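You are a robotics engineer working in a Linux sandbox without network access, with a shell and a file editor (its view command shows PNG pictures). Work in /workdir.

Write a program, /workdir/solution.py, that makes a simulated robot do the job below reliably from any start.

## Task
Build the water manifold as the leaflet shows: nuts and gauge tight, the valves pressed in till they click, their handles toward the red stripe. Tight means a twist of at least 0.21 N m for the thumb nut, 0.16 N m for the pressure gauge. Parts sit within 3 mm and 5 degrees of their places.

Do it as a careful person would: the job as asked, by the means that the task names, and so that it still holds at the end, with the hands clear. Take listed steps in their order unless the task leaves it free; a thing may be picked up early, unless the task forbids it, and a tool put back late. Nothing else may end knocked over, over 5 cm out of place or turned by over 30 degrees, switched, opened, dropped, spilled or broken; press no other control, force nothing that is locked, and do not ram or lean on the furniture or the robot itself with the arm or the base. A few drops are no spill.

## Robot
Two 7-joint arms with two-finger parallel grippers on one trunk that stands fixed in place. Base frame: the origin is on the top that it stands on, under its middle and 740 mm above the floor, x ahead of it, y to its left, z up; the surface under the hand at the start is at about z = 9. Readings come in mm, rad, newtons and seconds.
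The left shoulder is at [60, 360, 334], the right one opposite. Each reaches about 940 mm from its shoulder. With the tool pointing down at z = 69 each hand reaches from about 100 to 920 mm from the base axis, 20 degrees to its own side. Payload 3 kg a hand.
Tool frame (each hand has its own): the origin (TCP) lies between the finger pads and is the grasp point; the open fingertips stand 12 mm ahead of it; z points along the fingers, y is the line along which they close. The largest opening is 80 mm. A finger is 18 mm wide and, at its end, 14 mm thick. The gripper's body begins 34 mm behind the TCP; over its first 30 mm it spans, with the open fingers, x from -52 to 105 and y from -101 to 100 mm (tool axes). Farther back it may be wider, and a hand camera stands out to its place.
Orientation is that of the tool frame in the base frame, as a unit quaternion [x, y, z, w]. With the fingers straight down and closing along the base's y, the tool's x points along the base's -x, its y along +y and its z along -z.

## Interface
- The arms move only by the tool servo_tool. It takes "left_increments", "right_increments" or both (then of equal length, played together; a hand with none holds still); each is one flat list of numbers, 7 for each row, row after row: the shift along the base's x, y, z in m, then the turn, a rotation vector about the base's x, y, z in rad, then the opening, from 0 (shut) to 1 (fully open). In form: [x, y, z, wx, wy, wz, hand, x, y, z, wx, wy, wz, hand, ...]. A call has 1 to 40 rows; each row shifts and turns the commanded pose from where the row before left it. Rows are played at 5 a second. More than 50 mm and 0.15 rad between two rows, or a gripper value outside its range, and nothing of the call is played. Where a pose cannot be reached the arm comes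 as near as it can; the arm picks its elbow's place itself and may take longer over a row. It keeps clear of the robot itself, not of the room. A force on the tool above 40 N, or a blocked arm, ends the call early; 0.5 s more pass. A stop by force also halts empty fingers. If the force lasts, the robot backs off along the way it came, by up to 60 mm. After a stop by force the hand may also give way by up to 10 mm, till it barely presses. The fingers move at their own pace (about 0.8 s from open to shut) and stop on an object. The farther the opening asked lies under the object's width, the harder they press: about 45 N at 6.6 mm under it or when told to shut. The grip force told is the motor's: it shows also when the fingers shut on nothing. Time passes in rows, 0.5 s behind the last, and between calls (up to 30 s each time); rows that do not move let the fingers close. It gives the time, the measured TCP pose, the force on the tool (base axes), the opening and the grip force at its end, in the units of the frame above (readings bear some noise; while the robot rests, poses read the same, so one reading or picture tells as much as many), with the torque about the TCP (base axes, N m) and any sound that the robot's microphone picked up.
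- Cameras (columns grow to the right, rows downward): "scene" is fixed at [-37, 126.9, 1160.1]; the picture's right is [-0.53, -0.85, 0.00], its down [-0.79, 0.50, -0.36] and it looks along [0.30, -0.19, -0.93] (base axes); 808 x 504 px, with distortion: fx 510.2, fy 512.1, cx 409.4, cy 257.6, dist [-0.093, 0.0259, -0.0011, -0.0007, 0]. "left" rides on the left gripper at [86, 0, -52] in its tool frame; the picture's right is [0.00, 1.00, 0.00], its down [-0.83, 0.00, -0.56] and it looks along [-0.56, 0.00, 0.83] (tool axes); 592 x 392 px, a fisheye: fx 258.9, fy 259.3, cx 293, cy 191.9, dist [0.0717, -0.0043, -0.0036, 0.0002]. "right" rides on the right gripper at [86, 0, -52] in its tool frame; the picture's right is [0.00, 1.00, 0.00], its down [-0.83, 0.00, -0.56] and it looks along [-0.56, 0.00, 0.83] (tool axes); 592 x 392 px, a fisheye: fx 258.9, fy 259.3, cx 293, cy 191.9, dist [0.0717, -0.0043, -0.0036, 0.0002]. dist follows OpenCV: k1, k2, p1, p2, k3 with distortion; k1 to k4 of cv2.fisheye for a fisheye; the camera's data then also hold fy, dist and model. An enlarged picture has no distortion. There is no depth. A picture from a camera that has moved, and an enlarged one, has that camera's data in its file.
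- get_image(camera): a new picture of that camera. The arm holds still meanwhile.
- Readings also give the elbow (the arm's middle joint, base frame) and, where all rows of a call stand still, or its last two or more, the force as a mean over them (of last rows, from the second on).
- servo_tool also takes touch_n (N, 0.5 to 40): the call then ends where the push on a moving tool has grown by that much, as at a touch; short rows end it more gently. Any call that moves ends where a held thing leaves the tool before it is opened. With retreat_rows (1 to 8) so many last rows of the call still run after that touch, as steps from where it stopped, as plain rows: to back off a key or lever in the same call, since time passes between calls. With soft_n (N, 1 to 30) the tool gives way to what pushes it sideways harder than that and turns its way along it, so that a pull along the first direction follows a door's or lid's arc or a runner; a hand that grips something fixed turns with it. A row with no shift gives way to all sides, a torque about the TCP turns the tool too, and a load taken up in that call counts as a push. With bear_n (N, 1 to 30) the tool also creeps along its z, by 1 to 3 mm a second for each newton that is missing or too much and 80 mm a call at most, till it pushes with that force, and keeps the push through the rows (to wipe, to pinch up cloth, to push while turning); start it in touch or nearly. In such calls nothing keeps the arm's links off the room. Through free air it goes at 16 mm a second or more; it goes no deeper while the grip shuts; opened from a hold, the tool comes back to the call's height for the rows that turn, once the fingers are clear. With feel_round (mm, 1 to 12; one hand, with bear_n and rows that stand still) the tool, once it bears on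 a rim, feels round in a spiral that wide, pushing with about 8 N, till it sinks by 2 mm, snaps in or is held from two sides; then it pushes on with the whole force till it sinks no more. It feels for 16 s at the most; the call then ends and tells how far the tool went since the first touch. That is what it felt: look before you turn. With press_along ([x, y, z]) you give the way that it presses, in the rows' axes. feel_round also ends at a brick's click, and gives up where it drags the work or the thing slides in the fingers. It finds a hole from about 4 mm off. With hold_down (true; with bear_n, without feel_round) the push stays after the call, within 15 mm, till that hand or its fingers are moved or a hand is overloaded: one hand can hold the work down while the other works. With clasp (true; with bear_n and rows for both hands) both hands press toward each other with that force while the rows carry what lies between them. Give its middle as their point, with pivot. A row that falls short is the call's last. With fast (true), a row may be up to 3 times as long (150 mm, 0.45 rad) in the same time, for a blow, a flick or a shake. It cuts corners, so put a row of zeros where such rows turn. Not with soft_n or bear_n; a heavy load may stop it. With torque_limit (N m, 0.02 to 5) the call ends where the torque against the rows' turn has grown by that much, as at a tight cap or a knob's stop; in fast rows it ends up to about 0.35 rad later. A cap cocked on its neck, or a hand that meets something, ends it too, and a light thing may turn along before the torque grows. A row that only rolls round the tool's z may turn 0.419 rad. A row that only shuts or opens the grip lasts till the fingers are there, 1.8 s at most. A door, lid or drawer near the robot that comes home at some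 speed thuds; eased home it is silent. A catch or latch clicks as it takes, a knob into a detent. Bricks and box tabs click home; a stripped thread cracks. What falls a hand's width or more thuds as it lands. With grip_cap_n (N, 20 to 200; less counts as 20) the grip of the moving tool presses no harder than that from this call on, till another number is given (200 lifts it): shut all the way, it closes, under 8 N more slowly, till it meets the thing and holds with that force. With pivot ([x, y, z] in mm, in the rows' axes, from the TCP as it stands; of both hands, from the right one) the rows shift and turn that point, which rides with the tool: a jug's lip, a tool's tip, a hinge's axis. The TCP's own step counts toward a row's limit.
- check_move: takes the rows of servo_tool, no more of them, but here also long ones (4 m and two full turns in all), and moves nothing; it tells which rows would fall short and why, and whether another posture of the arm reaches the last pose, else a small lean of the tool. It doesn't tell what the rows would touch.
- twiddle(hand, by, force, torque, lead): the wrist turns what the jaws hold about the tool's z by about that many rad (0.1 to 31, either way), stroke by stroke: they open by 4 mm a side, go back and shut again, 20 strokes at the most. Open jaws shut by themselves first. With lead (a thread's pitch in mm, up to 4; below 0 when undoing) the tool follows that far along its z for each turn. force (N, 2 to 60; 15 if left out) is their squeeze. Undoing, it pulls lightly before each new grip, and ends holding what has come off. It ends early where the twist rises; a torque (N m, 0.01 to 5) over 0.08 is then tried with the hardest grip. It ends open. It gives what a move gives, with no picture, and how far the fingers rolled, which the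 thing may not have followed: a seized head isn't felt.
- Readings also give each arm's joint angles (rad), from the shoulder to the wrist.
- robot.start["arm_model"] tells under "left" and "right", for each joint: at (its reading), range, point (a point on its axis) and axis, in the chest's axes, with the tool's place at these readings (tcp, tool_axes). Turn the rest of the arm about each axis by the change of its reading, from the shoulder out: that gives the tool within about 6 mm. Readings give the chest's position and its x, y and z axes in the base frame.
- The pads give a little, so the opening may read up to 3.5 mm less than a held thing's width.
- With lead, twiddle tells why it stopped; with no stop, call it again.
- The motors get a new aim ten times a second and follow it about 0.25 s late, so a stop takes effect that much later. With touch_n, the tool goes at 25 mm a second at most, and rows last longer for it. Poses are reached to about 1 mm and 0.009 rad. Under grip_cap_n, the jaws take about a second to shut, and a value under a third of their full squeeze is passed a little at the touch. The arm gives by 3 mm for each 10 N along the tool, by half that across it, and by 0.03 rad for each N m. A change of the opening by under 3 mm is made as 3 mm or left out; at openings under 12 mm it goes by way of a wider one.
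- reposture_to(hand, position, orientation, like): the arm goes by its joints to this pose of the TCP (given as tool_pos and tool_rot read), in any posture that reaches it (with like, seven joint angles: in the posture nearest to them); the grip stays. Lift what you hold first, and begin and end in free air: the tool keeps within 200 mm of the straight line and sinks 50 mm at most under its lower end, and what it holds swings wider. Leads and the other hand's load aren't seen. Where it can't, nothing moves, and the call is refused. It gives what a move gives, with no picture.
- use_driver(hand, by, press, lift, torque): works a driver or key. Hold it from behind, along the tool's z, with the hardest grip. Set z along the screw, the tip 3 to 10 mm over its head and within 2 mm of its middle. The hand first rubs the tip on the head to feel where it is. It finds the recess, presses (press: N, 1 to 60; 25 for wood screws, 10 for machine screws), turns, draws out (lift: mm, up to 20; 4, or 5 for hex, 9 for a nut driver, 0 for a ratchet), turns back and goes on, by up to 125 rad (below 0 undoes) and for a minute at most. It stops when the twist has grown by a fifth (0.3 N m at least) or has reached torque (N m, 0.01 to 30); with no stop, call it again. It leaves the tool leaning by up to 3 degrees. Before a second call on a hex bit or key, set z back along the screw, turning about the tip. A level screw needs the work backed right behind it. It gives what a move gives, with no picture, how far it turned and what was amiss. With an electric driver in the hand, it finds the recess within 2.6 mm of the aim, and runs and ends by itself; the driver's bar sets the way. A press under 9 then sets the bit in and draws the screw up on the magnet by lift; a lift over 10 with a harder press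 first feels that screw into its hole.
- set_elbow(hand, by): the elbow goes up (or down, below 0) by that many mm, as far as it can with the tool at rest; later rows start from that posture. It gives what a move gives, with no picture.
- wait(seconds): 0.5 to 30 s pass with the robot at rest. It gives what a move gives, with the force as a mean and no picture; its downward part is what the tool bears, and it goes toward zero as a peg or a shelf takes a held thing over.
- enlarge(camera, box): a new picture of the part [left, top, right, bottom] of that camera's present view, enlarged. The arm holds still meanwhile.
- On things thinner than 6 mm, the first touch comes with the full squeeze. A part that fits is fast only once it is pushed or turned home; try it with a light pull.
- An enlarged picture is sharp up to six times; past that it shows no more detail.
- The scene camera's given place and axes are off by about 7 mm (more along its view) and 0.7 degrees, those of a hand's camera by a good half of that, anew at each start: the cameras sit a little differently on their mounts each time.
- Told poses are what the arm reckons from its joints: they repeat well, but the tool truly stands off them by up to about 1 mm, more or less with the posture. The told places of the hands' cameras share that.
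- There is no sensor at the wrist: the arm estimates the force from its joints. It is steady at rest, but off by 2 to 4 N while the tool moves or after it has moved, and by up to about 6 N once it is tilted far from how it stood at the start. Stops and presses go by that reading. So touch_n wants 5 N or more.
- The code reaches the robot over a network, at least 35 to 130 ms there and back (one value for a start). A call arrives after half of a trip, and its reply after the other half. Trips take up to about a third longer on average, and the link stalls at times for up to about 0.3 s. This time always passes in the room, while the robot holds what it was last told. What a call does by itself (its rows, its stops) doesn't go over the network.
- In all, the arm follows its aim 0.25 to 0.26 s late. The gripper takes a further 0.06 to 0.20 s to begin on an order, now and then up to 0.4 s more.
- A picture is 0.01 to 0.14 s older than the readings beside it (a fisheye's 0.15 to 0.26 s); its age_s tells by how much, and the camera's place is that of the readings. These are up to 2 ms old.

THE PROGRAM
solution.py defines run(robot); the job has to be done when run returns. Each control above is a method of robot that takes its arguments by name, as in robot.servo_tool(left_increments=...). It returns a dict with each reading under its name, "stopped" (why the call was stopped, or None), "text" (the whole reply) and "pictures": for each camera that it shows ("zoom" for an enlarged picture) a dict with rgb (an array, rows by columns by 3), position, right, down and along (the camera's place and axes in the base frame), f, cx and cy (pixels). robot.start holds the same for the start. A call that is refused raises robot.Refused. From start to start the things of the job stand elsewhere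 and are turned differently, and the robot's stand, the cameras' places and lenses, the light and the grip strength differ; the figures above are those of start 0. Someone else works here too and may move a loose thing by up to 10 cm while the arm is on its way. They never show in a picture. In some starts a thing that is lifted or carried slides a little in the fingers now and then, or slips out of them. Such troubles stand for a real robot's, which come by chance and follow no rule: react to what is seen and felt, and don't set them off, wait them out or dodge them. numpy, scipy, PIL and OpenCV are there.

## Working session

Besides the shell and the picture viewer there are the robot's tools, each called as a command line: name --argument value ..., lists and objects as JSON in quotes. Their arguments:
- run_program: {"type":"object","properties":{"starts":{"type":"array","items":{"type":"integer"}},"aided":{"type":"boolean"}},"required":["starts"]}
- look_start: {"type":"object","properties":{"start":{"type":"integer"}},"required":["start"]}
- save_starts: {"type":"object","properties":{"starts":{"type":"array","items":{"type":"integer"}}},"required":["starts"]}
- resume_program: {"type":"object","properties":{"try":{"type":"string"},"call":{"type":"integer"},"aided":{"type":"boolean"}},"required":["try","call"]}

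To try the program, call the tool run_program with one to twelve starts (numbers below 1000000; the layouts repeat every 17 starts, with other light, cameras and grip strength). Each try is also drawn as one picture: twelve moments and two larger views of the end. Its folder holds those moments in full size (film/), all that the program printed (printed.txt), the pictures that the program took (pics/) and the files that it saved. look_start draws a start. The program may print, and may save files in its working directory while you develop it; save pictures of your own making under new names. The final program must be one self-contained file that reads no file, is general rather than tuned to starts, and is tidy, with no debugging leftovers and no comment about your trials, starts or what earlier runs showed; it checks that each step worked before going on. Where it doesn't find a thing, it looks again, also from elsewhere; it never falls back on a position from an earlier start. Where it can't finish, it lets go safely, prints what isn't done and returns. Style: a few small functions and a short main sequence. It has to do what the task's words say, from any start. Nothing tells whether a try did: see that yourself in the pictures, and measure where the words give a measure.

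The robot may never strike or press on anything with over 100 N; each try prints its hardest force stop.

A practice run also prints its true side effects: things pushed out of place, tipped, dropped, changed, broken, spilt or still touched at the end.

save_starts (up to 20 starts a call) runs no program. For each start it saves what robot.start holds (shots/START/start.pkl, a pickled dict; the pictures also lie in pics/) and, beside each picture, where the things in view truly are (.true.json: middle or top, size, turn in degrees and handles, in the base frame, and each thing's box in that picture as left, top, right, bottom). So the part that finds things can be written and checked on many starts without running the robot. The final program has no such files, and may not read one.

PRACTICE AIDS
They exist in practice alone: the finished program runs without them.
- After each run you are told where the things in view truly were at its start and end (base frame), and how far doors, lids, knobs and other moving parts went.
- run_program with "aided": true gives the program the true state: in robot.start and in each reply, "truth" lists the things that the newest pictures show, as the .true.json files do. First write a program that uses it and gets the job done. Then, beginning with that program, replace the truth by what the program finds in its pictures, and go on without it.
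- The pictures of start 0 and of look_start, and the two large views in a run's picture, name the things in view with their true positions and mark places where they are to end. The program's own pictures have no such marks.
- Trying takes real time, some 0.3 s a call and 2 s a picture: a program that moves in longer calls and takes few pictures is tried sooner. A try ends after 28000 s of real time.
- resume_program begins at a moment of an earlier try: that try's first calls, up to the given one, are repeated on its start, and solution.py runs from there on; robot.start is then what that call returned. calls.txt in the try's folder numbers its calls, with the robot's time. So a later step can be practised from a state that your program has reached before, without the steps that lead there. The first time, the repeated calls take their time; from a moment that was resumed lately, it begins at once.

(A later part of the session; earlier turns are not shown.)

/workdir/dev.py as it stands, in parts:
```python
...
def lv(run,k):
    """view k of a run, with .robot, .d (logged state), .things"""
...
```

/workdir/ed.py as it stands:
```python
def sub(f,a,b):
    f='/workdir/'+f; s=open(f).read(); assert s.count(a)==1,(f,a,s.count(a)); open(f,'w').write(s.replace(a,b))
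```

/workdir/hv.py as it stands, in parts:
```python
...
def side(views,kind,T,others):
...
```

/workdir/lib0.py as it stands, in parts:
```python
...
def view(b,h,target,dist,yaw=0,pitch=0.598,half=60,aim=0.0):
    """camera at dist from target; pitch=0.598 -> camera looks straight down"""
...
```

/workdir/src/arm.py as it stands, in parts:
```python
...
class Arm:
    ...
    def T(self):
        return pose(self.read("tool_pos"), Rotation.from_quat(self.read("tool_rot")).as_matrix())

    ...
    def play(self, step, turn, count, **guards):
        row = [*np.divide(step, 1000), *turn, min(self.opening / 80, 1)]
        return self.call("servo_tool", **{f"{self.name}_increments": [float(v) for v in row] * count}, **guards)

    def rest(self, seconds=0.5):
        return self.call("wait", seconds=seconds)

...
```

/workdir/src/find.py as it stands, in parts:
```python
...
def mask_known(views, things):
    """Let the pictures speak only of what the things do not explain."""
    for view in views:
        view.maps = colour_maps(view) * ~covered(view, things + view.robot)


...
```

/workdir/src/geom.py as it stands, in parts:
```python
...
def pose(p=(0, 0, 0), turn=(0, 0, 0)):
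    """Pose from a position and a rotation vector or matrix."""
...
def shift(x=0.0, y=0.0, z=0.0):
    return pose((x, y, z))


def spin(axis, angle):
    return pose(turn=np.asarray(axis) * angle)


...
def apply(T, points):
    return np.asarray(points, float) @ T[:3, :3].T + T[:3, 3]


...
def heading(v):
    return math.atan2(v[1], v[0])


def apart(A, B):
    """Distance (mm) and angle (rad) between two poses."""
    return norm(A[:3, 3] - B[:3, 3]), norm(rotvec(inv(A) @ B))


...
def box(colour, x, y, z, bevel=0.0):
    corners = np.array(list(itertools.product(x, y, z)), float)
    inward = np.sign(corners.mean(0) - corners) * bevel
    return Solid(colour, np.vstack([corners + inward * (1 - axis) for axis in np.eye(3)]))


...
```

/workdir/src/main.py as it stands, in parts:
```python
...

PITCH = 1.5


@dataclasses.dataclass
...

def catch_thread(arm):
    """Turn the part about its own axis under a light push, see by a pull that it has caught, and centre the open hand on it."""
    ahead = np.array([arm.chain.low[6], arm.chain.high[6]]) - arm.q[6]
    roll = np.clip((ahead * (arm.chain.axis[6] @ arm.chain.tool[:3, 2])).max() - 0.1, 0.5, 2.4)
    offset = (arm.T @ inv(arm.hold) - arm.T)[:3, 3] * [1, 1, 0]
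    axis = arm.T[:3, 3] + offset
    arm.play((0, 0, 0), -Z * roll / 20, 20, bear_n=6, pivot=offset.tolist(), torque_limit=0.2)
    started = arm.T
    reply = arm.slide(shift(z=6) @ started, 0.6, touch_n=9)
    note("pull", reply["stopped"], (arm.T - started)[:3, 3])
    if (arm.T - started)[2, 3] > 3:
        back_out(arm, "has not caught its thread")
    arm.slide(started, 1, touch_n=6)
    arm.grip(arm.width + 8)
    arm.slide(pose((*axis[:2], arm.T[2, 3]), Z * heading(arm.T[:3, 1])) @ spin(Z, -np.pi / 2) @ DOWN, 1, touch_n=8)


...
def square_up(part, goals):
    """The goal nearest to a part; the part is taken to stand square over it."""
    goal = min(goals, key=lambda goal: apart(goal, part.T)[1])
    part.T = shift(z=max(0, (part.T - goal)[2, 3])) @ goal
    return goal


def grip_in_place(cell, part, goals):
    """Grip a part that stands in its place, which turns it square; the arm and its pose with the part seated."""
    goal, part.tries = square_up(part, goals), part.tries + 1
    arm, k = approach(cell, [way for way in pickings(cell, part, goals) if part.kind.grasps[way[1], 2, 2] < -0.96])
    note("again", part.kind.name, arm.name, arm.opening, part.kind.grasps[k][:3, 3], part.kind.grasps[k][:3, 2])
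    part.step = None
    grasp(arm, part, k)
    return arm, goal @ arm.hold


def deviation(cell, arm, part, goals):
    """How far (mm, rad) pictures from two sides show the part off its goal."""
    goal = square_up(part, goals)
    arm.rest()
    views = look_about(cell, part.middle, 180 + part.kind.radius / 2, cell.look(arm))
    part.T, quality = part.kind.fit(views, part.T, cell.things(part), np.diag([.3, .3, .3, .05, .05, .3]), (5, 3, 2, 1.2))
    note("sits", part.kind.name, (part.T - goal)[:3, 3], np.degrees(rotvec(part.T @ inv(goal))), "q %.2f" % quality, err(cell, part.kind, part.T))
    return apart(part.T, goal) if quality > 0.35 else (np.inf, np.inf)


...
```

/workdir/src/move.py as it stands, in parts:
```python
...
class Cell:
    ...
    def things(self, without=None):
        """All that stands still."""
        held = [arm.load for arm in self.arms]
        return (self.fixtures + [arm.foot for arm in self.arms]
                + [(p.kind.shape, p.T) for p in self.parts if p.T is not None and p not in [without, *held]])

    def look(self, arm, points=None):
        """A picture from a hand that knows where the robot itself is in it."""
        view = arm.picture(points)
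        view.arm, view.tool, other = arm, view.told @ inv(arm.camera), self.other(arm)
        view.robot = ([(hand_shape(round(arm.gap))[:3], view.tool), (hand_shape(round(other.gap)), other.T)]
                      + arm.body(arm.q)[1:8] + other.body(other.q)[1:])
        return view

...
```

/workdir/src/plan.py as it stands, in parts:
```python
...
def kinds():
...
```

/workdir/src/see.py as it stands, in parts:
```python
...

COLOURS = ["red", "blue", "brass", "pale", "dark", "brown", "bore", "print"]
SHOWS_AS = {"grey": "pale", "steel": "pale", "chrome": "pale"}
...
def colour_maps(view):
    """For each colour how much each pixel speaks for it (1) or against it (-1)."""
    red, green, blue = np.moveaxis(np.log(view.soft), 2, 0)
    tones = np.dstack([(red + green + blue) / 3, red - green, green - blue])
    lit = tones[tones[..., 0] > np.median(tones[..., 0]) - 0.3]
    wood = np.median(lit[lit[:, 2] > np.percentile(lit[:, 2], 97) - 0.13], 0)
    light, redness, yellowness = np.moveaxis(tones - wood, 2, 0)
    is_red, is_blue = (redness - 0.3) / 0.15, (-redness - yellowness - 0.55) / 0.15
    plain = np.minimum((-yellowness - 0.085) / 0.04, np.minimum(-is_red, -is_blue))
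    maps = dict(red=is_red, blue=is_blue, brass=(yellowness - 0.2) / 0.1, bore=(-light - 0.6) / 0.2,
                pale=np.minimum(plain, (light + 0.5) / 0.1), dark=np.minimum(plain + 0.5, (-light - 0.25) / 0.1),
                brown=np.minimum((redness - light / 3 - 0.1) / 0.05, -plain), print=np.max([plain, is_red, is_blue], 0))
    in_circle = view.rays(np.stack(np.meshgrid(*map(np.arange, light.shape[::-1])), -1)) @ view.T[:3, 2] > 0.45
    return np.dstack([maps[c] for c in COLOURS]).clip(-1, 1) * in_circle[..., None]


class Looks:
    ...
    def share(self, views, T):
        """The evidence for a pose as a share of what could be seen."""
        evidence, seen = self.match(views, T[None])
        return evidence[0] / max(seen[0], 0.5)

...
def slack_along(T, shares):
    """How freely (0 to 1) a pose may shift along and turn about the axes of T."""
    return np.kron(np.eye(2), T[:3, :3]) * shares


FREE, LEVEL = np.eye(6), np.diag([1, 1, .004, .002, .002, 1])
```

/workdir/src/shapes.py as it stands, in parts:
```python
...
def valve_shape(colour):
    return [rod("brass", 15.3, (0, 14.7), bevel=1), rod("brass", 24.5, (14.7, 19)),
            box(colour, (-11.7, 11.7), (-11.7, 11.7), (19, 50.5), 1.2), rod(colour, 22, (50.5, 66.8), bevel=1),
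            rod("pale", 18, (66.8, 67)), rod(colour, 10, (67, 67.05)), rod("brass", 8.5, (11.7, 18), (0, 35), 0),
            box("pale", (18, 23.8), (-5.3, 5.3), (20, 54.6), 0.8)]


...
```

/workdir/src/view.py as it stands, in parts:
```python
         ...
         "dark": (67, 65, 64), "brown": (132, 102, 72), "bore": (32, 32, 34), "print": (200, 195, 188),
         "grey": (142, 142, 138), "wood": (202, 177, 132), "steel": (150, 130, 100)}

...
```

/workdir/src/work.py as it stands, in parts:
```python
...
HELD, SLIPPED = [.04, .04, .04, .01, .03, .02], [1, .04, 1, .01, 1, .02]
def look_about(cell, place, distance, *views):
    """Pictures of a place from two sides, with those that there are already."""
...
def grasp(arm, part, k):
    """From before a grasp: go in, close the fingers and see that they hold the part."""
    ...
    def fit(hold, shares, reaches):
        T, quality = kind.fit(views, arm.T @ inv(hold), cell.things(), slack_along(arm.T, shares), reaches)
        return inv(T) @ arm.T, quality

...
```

```bash
cd /workdir && export OMP_NUM_THREADS=1 OPENBLAS_NUM_THREADS=1 && cat > hv3.py <<'E'
from hv import *
import sys
for run in sorted(glob.glob('/workdir/runs/026_*'))[int(sys.argv[1])::2]:
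    ks=[]; out=[]
    for l in open(run+'/log.txt'):
        if ' get_im ' in l or ' enlarg ' in l: ks.append(int(l.split()[-1]))
        if l.startswith('  # pick'): pick=l
        if l.startswith('  # last look') and 'valve' in pick:
            name=pick.split()[2]+' valve'; v=lv(run,ks[-1]); kind=kinds()[name]; d=v.d
            tcp=(d['tool']@shift(z=60))[:3,3]
            i=min((norm(apply(T,kind.centre)-tcp),i) for i,(n,T,p) in enumerate(d['parts']) if n==name and not p and T is not None)[1]; T=d['parts'][i][1]
            others=v.fixed+[(kinds()[n].shape,U) for j,(n,U,p) in enumerate(d['parts']) if j!=i and U is not None]
            q=[kind.fit([v],T@spin(Z,a),others,LEVEL)[1] for a in (0,np.pi)]
            out.append('\n  %s%d look %.2f %+.2f:'%('S' if abs(T[2,2])>.9 else 'L',ks[-1],q[0],q[1]-q[0]))
        if l.startswith('  # hold') and 'valve' in l:
            v=lv(run,ks[-1]); d=v.d
            if not d['load']: continue
            kind=kinds()[d['load']]; T=d['tool']@inv(d['hold'])
            q=[kind.fit([v],T@spin(Z,a),v.fixed,slack_along(d['tool'],HELD),(5,3,2,1.2))[1] for a in (0,np.pi)]
            out.append('%+.2f'%(q[1]-q[0]))
    if run.endswith('46') or run.endswith('37'): print(run[-2:],*out,flush=True)
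    else:
        looks=[float(o.split()[-1][:-1]) for o in out if 'look' in o]; holds=[float(o) for o in out if 'look' not in o]
        print(run[-2:],'looks',sorted(looks)[::-1],'holds',sorted(holds)[::-1][:5],flush=True)
E
(python3 hv3.py 0 > /tmp/a0 & python3 hv3.py 1 > /tmp/a1; wait); cat /tmp/a0 /tmp/a1 | sed 's/  */ /g'
```

```text
35 looks [-0.13, -0.18, -0.19, -0.21, -0.22, -0.27] holds [0.06, 0.02, 0.01, 0.01, 0.01]
37 
 L75 look 0.87 -0.19: -0.06 +0.03 -0.31 -0.16 -0.25 -0.22 -0.27 
 L89 look 0.74 -0.17: -0.10 -0.09 -0.04 -0.13 -0.08 
 S100 look 0.71 +0.02: -0.02 +0.02 -0.02 
 L108 look 0.86 -0.16: -0.04 +0.04 -0.13 -0.04 -0.07 
 L119 look 0.86 -0.20: +0.04 -0.02 +0.05 +0.04 +0.03 
 L130 look 0.85 -0.20: +0.03 +0.03 -0.08 -0.17 -0.15
41 looks [-0.04, -0.15, -0.17, -0.2, -0.21, -0.26] holds [0.08, 0.07, 0.06, 0.06, 0.06]
43 looks [-0.19, -0.2, -0.2, -0.21, -0.23, -0.24] holds [0.15, 0.12, 0.1, 0.08, 0.01]
45 looks [-0.08, -0.12, -0.13, -0.21, -0.22, -0.24] holds [0.09, 0.05, 0.04, 0.04, 0.01]
47 looks [-0.14, -0.2, -0.21, -0.21, -0.25, -0.33] holds [0.14, 0.11, 0.09, 0.08, 0.07]
36 looks [0.13, -0.18, -0.18, -0.18, -0.19, -0.19] holds [0.09, 0.08, 0.06, 0.03, 0.03]
39 looks [-0.12, -0.15, -0.18, -0.19, -0.2, -0.27] holds [0.15, 0.09, 0.04, 0.03, 0.01]
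42 looks [-0.17, -0.17, -0.17, -0.17, -0.17, -0.18, -0.19, -0.19, -0.2, -0.24, -0.25] holds [0.1, 0.09, 0.09, 0.08, 0.03]
44 looks [-0.16, -0.22, -0.23, -0.23, -0.25, -0.26] holds [0.17, 0.08, 0.08, 0.07, 0.01]
46 
 L80 look 0.89 -0.23: -0.23 -0.20 -0.07 -0.10 -0.06 
 L91 look 0.00 +0.00: 
 L96 look 0.86 -0.20: +0.03 -0.07 -0.06 -0.09 -0.11 
 S107 look 0.76 +0.04: +0.02 +0.02 +0.04 
 L115 look 0.74 -0.15: +0.03 +0.00 -0.28 -0.20 -0.24 -0.28 -0.23 
 L130 look 0.83 -0.19: +0.10 +0.04 -0.04 -0.24 -0.22 -0.14 
 L143 look 0.70 -0.17: -0.13 -0.17 +0.00 -0.04 -0.12
50 looks [-0.14, -0.14, -0.15, -0.17, -0.18, -0.19] holds [0.11, 0.09, 0.06, 0.05, 0.03]
```

```bash
cd /workdir && export OMP_NUM_THREADS=1 OPENBLAS_NUM_THREADS=1 && cat > hv4.py <<'E'
from hv import *
import sys
for run in sorted(glob.glob('/workdir/runs/02[2-6]_*'))[int(sys.argv[1])::2]:
    ks=[]; on=False
    if not os.path.exists(run+'/log.txt'): continue
    for l in open(run+'/log.txt'):
        if ' get_im ' in l or ' enlarg ' in l: ks.append(int(l.split()[-1]))
        if l.startswith('  # pick'): pick=l; on=False
        if l.startswith('  # last look') and 'valve' in pick:
            name=pick.split()[2]+' valve'; v=lv(run,ks[-1]); kind=kinds()[name]; d=v.d
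            tcp=(d['tool']@shift(z=60))[:3,3]
            i=min((norm(apply(T,kind.centre)-tcp),i) for i,(n,T,p) in enumerate(d['parts']) if n==name and not p and T is not None)[1]; T=d['parts'][i][1]
            if abs(T[2,2])<.9 and T[2,0]<.5: continue
            others=v.fixed+[(kinds()[n].shape,U) for j,(n,U,p) in enumerate(d['parts']) if j!=i and U is not None]
            print(); print(run[-11:],ks[-1],T[2,:3].round(1),pick[8:].strip()[:60],end=' | '); on=True
            for vs in ([lv(run,k) for k in ks[-3:-1]],[v]):
                q=np.array([kind.fit(vs,T@spin(Z,a*np.pi/2),others,LEVEL)[1] for a in range(4)]); s=side(vs,kind,T,others)
                print('\n     q',q[1:]-q[0],'side',s[1:]-s[0],end=' ')
        if l.startswith('  # hold') and 'valve' in l and on:
            v=lv(run,ks[-1]); d=v.d
            if not d['load']: continue
            kind=kinds()[d['load']]; T=d['tool']@inv(d['hold']); s=side([v],kind,T,[]); print('%+.2f'%(s[2]-s[0]),end=' ',flush=True)
E
(python3 hv4.py 0 > /tmp/a0 & python3 hv4.py 1 > /tmp/a1; wait); cat /tmp/a0 /tmp/a1 | sed 's/  */ /g'
```

```text
022_start13 97 [-0.3 -0. 1. ] blue valve left 35 [ 0. 0. 44.] [ 0.26 0. -0.97] [-0. | 
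 q [-0.07 -0.05 0. ] side [-0.16 -0.06 0. ] 
 q [-0.2 -0.15 -0.23] side [ 0. -0.22 0. ] -0.43 -0.41 -0.41 
/022_start2 144 [1. 0. 0.] red valve right 27 [ 4. -0. 4.5] [-1. 0. -0.] [ 0. -0. - | 
 q [-0.17 -0.05 -0.25] side [-0.62 -0.62 -0.67] 
 q [-0.12 0.14 -0.14] side [-0.31 -0.31 -0.31] -0.26 -0.26 -0.34 -0.35 -0.35 
/024_start0 106 [-0. -0. 1.] blue valve left 35 [ 0. 0. 44.] [ 0. 0. -1.] [ 0. 0. -1.] | 
 q [-0.1 -0.12 -0.09] side [-0.11 0. -0.03] 
 q [-0.2 -0.14 -0.2 ] side [ 0. -0. 0.] 
/024_start0 109 [-0. -0. 1.] blue valve left 35 [ 0. 0. 44.] [ 0. 0. -1.] [ 0. 0. -1.] | 
 q [-0.05 -0.08 -0.09] side [ 0. -0.01 -0.17] 
 q [-0.25 -0.21 -0.23] side [ 0. -0.01 0. ] 
/024_start0 112 [-0. -0. 1.] blue valve left 35 [ 0. 0. 44.] [ 0. 0. -1.] [ 0.01 0.01 | 
 q [-0.03 -0.02 -0.04] side [ 0. 0.01 -0.18] 
 q [-0.22 -0.19 -0.21] side [ 0. -0.02 0. ] -0.28 -0.28 -0.28 
/024_start0 152 [-0. 0. 1.] red valve left 35 [ 0. 0. 44.] [ 0. 0. -1.] [ 0. 0. -1.] | 
 q [-0.15 -0.13 -0.17] side [-0.01 -0.18 -0.01] 
 q [-0.22 -0.19 -0.22] side [ 0. -0.17 0. ] -0.28 -0.28 -0.28 
/024_start0 171 [ 0. -0. 1.] red valve left 35 [ 0. 0. 44.] [ 0. 0. -1.] [-0.02 0. - | 
 q [-0.05 -0.15 -0.14] side [ 0. -0. -0.17] 
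 q [-0.21 -0.07 -0.2 ] side [ 0. -0.17 0. ] 
/024_start0 174 [ 0. -0. 1.] red valve left 35 [ 0. 0. 44.] [ 0. 0. -1.] [-0.02 0.01 - | 
 q [-0.13 -0.14 -0.18] side [-0. -0.01 -0.16] 
 q [-0.21 -0.13 -0.22] side [ 0. -0.17 0. ] 
/024_start0 177 [ 0. -0. 1.] red valve left 35 [ 0. 0. 44.] [ 0. 0. -1.] [-0.01 0. - | 
 q [-0.08 -0.08 0.03] side [ 0. -0. -0.17] 
 q [-0.16 -0.11 -0.19] side [ 0. -0.17 0. ] -0.28 -0.28 -0.28 
024_start10 127 [ 1. -0. 0.] blue valve left 21 [7.73 2.07 4.5 ] [-0.97 -0.26 0. ] [-0. | 
 q [-0.1 -0.02 -0.11] side [-0.7 -0.73 -0.73] 
 q [-0.27 -0.03 -0.26] side [-0.35 -0.36 -0.36] 
024_start15 130 [-0. -0. 1.] red valve left 35 [ 0. 0. 44.] [ 0. 0. -1.] [-0. 0. -1.] | 
 q [-0.1 -0.05 -0.1 ] side [-0.18 -0.18 -0.18] 
 q [-0.19 -0.15 -0.19] side [ 0. -0.17 0. ] 
024_start15 159 [0. 0. 1.] red valve left 35 [ 0. 0. 44.] [ 0. 0. -1.] [ 0. 0. -1.] | 
 q [-0.12 -0.1 -0.08] side [-0.16 -0.04 -0.05] 
 q [-0.16 -0.01 -0.18] side [-0.18 -0.18 -0.18] -0.27 -0.27 -0.27 
/024_start3 112 [ 0. -0. 1.] blue valve left 35 [ 0. 0. 44.] [ 0. 0. -1.] [ 0. 0. -1.] | 
 q [-0.09 -0.12 -0.11] side [-0.01 -0.02 -0.18] 
 q [-0.22 -0.06 -0.25] side [-0.18 -0.18 -0.18] -0.28 -0.29 -0.29 
026_start36 149 [ 1. 0. -0.] red valve left 27 [ 4. -0. 4.5] [-1. 0. -0.] [-0. -0. -1 | 
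 q [-0.14 0.01 -0.22] side [-0.61 -0.61 -0.69] 
 q [-0.09 0.13 -0.08] side [-0.31 -0.31 -0.31] -0.24 -0.26 -0.36 -0.35 -0.35 
026_start46 107 [0. 0. 1.] blue valve right 35 [ 0. 0. 44.] [ 0. 0. -1.] [-0. 0. -1. | 
 q [-0.06 0.01 -0.06] side [-0. 0.19 -0. ] 
 q [-0.14 0.04 -0.11] side [0. 0.16 0. ] +0.25 +0.25 +0.25 
024_start14 93 [-0. 0. 1.] blue valve right 35 [ 0. 0. 44.] [ 0. 0. -1.] [-0. -0. -1. | 
 q [-0.06 -0.08 -0.02] side [ 0.01 0.03 -0.02] 
 q [-0.21 -0.12 -0.22] side [ 0. -0.1 0. ] -0.26 -0.26 -0.26 
026_start35 98 [-0. -0. 1.] blue valve left 35 [ 0. 0. 44.] [ 0.26 0. -0.97] [-0.26 | 
 q [-0.11 -0.11 -0.01] side [-0.18 -0.01 -0.01] 
 q [-0.25 -0.13 -0.24] side [-0.09 -0.09 -0.09] -0.21 -0.21 -0.21 
026_start37 100 [-0. 0. 1.] blue valve left 35 [ 0. 0. 44.] [ 0. 0. -1.] [ 0. -0. -1.] | 
 q [-0.07 -0.06 -0.12] side [-0.08 -0.08 -0.15] 
 q [-0.16 0.02 -0.15] side [-0.17 -0.17 -0.17] -0.28 -0.28 -0.28 
026_start47 99 [-0.3 0. 1. ] blue valve left 35 [ 0. 0. 44.] [ 0. 0. -1.] [ 0.03 0.31 | 
 q [-0.07 -0.08 -0.03] side [-0.15 -0.06 0. ] 
 q [-0.22 -0.2 -0.24] side [ 0. -0.14 0. ] -0.25 -0.25 -0.26 
```

```bash
cd /workdir && cat > e_.py <<'E'
from ed import sub
sub('src/see.py','COLOURS = ["red", "blue", "brass", "pale", "dark", "brown", "bore", "print"]','COLOURS = ["red", "blue", "brass", "pale", "cream", "dark", "brown", "bore", "print"]')
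sub('src/see.py','''    in_circle = view.rays''','''    maps["cream"] = maps["pale"].clip(0, 1) - np.maximum(is_red, is_blue).clip(0, 1)
    in_circle = view.rays''')
sub('src/shapes.py','box("pale", (18, 23.8)','box("cream", (18, 23.8)')
sub('src/view.py','''"grey": (142, 142, 138),''','''"cream": (207, 200, 192), "grey": (142, 142, 138),''')
E
python3 e_.py; export OMP_NUM_THREADS=1 OPENBLAS_NUM_THREADS=1; cat > hv2.py <<'E'
from hv import *
import sys
def cases(run):
    ks=[]; 
    for l in open(run+'/log.txt'):
        if ' get_im ' in l or ' enlarg ' in l: ks.append(int(l.split()[-1]))
        if l.startswith('  # sits') and 'valve' in l: yield l.split()[2]+' valve',ks[-2:]
for run in sorted(glob.glob('/workdir/runs/026_*'))[int(sys.argv[1])::2]:
    out=[]
    for name,ks in cases(run):
        vs=[lv(run,k) for k in ks]; kind=kinds()[name]; d=vs[0].d
        c=[(norm(T[:2,3]-d['tool'][:2,3]),i) for i,(n,T,p) in enumerate(d['parts']) if n==name and p]; i=min(c)[1]; T=d['parts'][i][1]
        others=vs[0].fixed+[(kinds()[n].shape,U) for j,(n,U,p) in enumerate(d['parts']) if j!=i and U is not None]
        fits=[kind.fit(vs,T@spin(Z,a*np.pi),others,np.diag([.3,.3,.3,.05,.05,.3]),(5,3,2,1.2)) for a in range(2)]
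        mask_known(vs,[])
        q=np.array([(f[1],kind.share(vs,f[0])) for f in fits]); out.append('%+.2f/%+.2f'%tuple(q[1]-q[0]))
    print(run[-2:],*out,flush=True)
E
(python3 hv2.py 0 > /tmp/a0 & python3 hv2.py 1 > /tmp/a1; wait); cat /tmp/a0 /tmp/a1; sed -i "s/; s=side(vs,kind,T,others)/; mask_known(vs,others); s=np.array([kind.share(vs,T@spin(Z,a*np.pi\/2)) for a in range(4)])/; s/^        if l.startswith('  # hold').*/        if 0:/" hv4.py; (python3 hv4.py 0 > /tmp/a0 & python3 hv4.py 1 > /tmp/a1; wait); cat /tmp/a0 /tmp/a1 | sed 's/  */ /g' | grep -A1 "start" | grep -v "^--" | paste - - | cut -c1-30,80-170; cat p1.py | head -40
```

```text
35 -0.08/-0.09 -0.11/-0.12 -0.17/-0.19 -0.11/-0.12 -0.08/-0.12 -0.14/-0.01
37 -0.17/-0.20 -0.26/-0.15 -0.09/-0.20 -0.04/-0.11 -0.16/+0.02 -0.13/-0.17
41 -0.19/-0.21 -0.14/-0.28 -0.13/-0.16 -0.05/-0.13 -0.14/-0.11 -0.12/-0.18
43 -0.08/-0.08 -0.22/-0.21 -0.17/-0.18 -0.08/-0.08 -0.12/+0.04 -0.07/-0.08 -0.09/-0.09
45 -0.11/-0.09 -0.20/-0.21 -0.13/-0.12 -0.08/-0.04 -0.04/-0.09 -0.13/-0.09
47 -0.14/-0.18 -0.18/-0.00 -0.14/-0.21 -0.23/-0.24 -0.12/-0.11 -0.15/-0.17 -0.18/-0.02
36 -0.11/-0.21 -0.10/-0.24 -0.18/-0.21 -0.16/-0.12 -0.12/-0.13 -0.16/-0.13
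39 -0.17/-0.20 -0.12/-0.27 -0.05/-0.16 -0.10/-0.12 -0.05/-0.19 -0.08/-0.05 -0.12/-0.23 -0.09/-0.08 -0.08/-0.20
42 -0.10/-0.21 -0.11/-0.26 -0.12/-0.10 -0.20/-0.24 -0.06/-0.06
44 -0.17/-0.23 -0.19/-0.16 -0.10/-0.13 -0.13/-0.11 -0.08/-0.09 -0.10/-0.15
46 -0.06/-0.06 -0.16/-0.21 +0.08/+0.10 -0.10/-0.09 -0.10/-0.11 -0.13/-0.05
50 -0.08/-0.21 -0.09/-0.29 -0.11/-0.09 -0.16/-0.14 -0.10/-0.01 -0.18/-0.01
022_start13 97 [-0.3 -0. 1. ] [-0. | 	 q [-0.07 -0.05 -0. ] side [-0.09 -0.01 -0.02] 
/022_start2 144 [1. 0. 0.] red0. - | 	 q [-0.17 -0.05 -0.25] side [-0.32 -0.31 -0.31] 
/024_start0 106 [-0. -0. 1.] b0. -1.] | 	 q [-0.1 -0.12 -0.1 ] side [-0.39 -0.45 -0.3 ] 
/024_start0 109 [-0. -0. 1.] b0. -1.] | 	 q [-0.06 -0.08 -0.09] side [-0.22 -0.26 -0.38] 
/024_start0 112 [-0. -0. 1.] b1 0.01 | 	 q [-0.04 -0.02 -0.04] side [-0.31 -0.31 -0.47] 
/024_start0 152 [-0. 0. 1.] re -1.] | 	 q [-0.14 -0.12 -0.16] side [-0.02 -0.12 0. ] 
/024_start0 171 [ 0. -0. 1.] r 0. - | 	 q [-0.07 -0.15 -0.14] side [-0.36 -0.08 -0.59] 
/024_start0 174 [ 0. -0. 1.] r 0.01 - | 	 q [-0.13 -0.14 -0.18] side [-0.3 -0.05 -0.5 ] 
/024_start0 177 [ 0. -0. 1.] r 0. - | 	 q [-0.09 -0.08 0.03] side [-0.32 -0.16 -0.63] 
024_start10 127 [ 1. -0. 0.] b. ] [-0. | 	 q [-0.1 -0.02 -0.11] side [-0.34 -0.36 -0.35] 
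024_start15 130 [-0. -0. 1.] r. -1.] | 	 q [-0.1 -0.06 -0.1 ] side [-0.15 -0.17 -0.16] 
024_start15 159 [0. 0. 1.] red-1.] | 	 q [-0.12 -0.1 -0.08] side [-0.14 -0.07 -0.07] 
/024_start3 112 [ 0. -0. 1.] b0. -1.] | 	 q [-0.1 -0.12 -0.11] side [ 0.03 -0.02 -0.06] 
026_start36 149 [ 1. 0. -0.] r-0. -1 | 	 q [-0.14 0.01 -0.22] side [-0.28 -0.31 -0.32] 
026_start46 107 [0. 0. 1.] blu. -1. | 	 q [-0.05 0.02 -0.05] side [-0.04 0.05 -0.01] 
024_start14 93 [-0. 0. 1.] blu0. -1. | 	 q [-0.06 -0.08 -0.02] side [ 0.07 0.05 -0.01] 
026_start35 98 [-0. -0. 1.] bl0.26 | 	 q [-0.11 -0.11 -0.02] side [-0.19 -0.06 -0.05] 
026_start37 100 [-0. 0. 1.] bl0. -1.] | 	 q [-0.07 -0.06 -0.12] side [-0.06 -0.06 -0.06] 
026_start47 99 [-0.3 0. 1. ] b3 0.31 | 	 q [-0.07 -0.08 -0.03] side [-0.09 0.02 0.03] 
from pdata import *
import dev,time
dev.note=lambda *a:None
def one(run):
    LOGH.clear(); t0=time.time()
    cell,views=empty_cell(run); tr=truths(run)
    find_parts(cell,views,apply(cell.plate.T,(40,0,0)),(340,720))
    out=[]
    for p in cell.parts:
        if p.T is None: out.append(p.kind.name+' NONE'); continue
        e,dt,t=terr(p.kind,p.T,tr)
        if e>3 or abs(dt)>5: out.append('%s e%.0f dt%.0f(%s)'%(p.kind.name,e,dt,t and t['tilt']))
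    H=[(k.name,*terr(k,T,tr)[:2],ev,sh,q,rests,free,T) for k,T,ev,sh,q,rests,free in LOGH]
    print(run[9:],'%.0fs'%(time.time()-t0),out,flush=True)
    return run,H,[(p.kind.name,p.T) for p in cell.parts]
if __name__=='__main__':
    import multiprocessing as mp
    runs=[r for r in RUNS if len(sys.argv)<2 or r.split('start')[1] in sys.argv[1:]]
    with mp.Pool(2) as P: res=P.map(one,runs,1)
    pickle.dump(res,open('/tmp/p1.pkl','wb'))
```

```bash
cd /workdir && cat > e_.py <<'E'
from ed import sub
# swivel, square_up, deviation
sub('src/main.py','''def catch_thread(arm):
    """Turn the part about its own axis under a light push, see by a pull that it has caught, and centre the open hand on it."""
    ahead = np.array([arm.chain.low[6], arm.chain.high[6]]) - arm.q[6]
    roll = np.clip((ahead * (arm.chain.axis[6] @ arm.chain.tool[:3, 2])).max() - 0.1, 0.5, 2.4)
    offset = (arm.T @ inv(arm.hold) - arm.T)[:3, 3] * [1, 1, 0]
    axis = arm.T[:3, 3] + offset
    arm.play((0, 0, 0), -Z * roll / 20, 20, bear_n=6, pivot=offset.tolist(), torque_limit=0.2)
    started = arm.T
''','''def swivel(arm, angle, **guards):
    """Turn the held part about its own upright axis, as far as the wrist allows."""
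    limits = arm.q[6] - np.array([arm.chain.low[6] + 0.1, arm.chain.high[6] - 0.1])
    angle = np.clip(angle, *sorted(limits * (arm.chain.axis[6] @ arm.chain.tool[:3, 2])))
    offset = (arm.T @ inv(arm.hold) - arm.T)[:3, 3] * [1, 1, 0]
    arm.play((0, 0, 0), Z * angle / 22, 22, pivot=offset.tolist(), **guards)


def catch_thread(arm):
    """Turn the part under a light push, see by a pull that it has caught, and centre the open hand on it."""
    axis = (arm.T @ inv(arm.hold))[:3, 3]
    swivel(arm, -2.4, bear_n=6, torque_limit=0.2)
    started = arm.T
''')
sub('src/main.py','''    """The goal nearest to a part; the part is taken to stand square over it."""
    goal = min(goals, key=lambda goal: apart(goal, part.T)[1])
    part.T = shift(z=max(0, (part.T - goal)[2, 3])) @ goal
    return goal
''','''    """Take a part to stand upright over the nearest goal, and square unless it is plainly turned; that goal and turn."""
    goal = min(goals, key=lambda goal: apart(goal, part.T)[1])
    off = inv(goal) @ part.T
    turn = heading(off[:3, 0]) if off[0, 0] < 0.95 else 0
    part.T = goal @ pose(Z * max(0, off[2, 3]), Z * turn)
    return goal, turn
''')
sub('src/main.py','''    """Grip a part that stands in its place, which turns it square; the arm and its pose with the part seated."""
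    goal, part.tries = square_up(part, goals), part.tries + 1
''','''    """Grip a part that stands in its place and turn it square; the arm and its pose with the part seated."""
    (goal, turn), part.tries = square_up(part, goals), part.tries + 1
''')
sub('src/main.py','''    part.step = None
    grasp(arm, part, k)
    return arm, goal @ arm.hold
''','''    grasp(arm, part, k)
    if turn:
        swivel(arm, -turn, touch_n=20)
    return arm, pose(goal[:3, 3], (arm.T @ inv(arm.hold))[:3, :3]) @ arm.hold
''')
sub('src/main.py','''    """How far (mm, rad) pictures from two sides show the part off its goal."""
    goal = square_up(part, goals)
    arm.rest()
    views = look_about(cell, part.middle, 180 + part.kind.radius / 2, cell.look(arm))
    part.T, quality = part.kind.fit(views, part.T, cell.things(part), np.diag([.3, .3, .3, .05, .05, .3]), (5, 3, 2, 1.2))
''','''    """How far (mm, rad) pictures from two sides show the part off its goal; it may face the other way."""
    kind, (goal, _) = part.kind, square_up(part, goals)
    arm.rest()
    views = look_about(cell, part.middle, 180 + kind.radius / 2, cell.look(arm))
    mask_known(views, [])
    fits = [kind.fit(views, part.T @ spin(Z, yaw), cell.things(part), SEATED, (5, 3, 2, 1.2))
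            for yaw in ((0, np.pi) if len(goals) == 1 else (0,))]
    part.T, quality = max(fits, key=lambda found: found[1] + kind.share(views, found[0]))
''')
sub('src/main.py','PITCH = 1.5\n','PITCH = 1.5\nSEATED = np.diag([.3, .3, .3, .05, .05, .3])\n')
E
python3 e_.py; sed -n '/^def install/,/^STEPS/p' src/main.py
```

```text
def install(cell, step):
    """Fetch a part and put it in, or grip the one that stands there again; make it fast and see that it sits."""
    kind = kinds()[step.name]
    base = next((part for part in cell.parts if part.kind.name == step.base), cell.plate)
    goals = base.T @ step.seat @ kind.turns
    if part := next((part for part in cell.parts if part.step is step), None):
        arm, seated = grip_in_place(cell, part, goals)
    else:
        arm = fetch(cell, kind, goals)
        part, seated = arm.load, put_in(cell, arm, base, step)
    fast = step.fasten and step.fasten(arm, seated)
    let_go(arm, TIGHT + 1)
    part.step, part.checks = step, part.checks + bool(fast)
    distance, angle = deviation(cell, arm, part, goals)
    if step.fasten and not fast or (distance > 2.8 or angle > 0.045) and part.checks < 3:
        part.step = step if fast or step.fasten and distance < 12 else None
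        raise Trouble(f"the {kind.name} does not sit in its place")


STEPS = [Step("blue bar", "plate", shift(45, 0, 26.2), 18), Step("red bar", "plate", shift(-45, 0, 26.2), 18),
```

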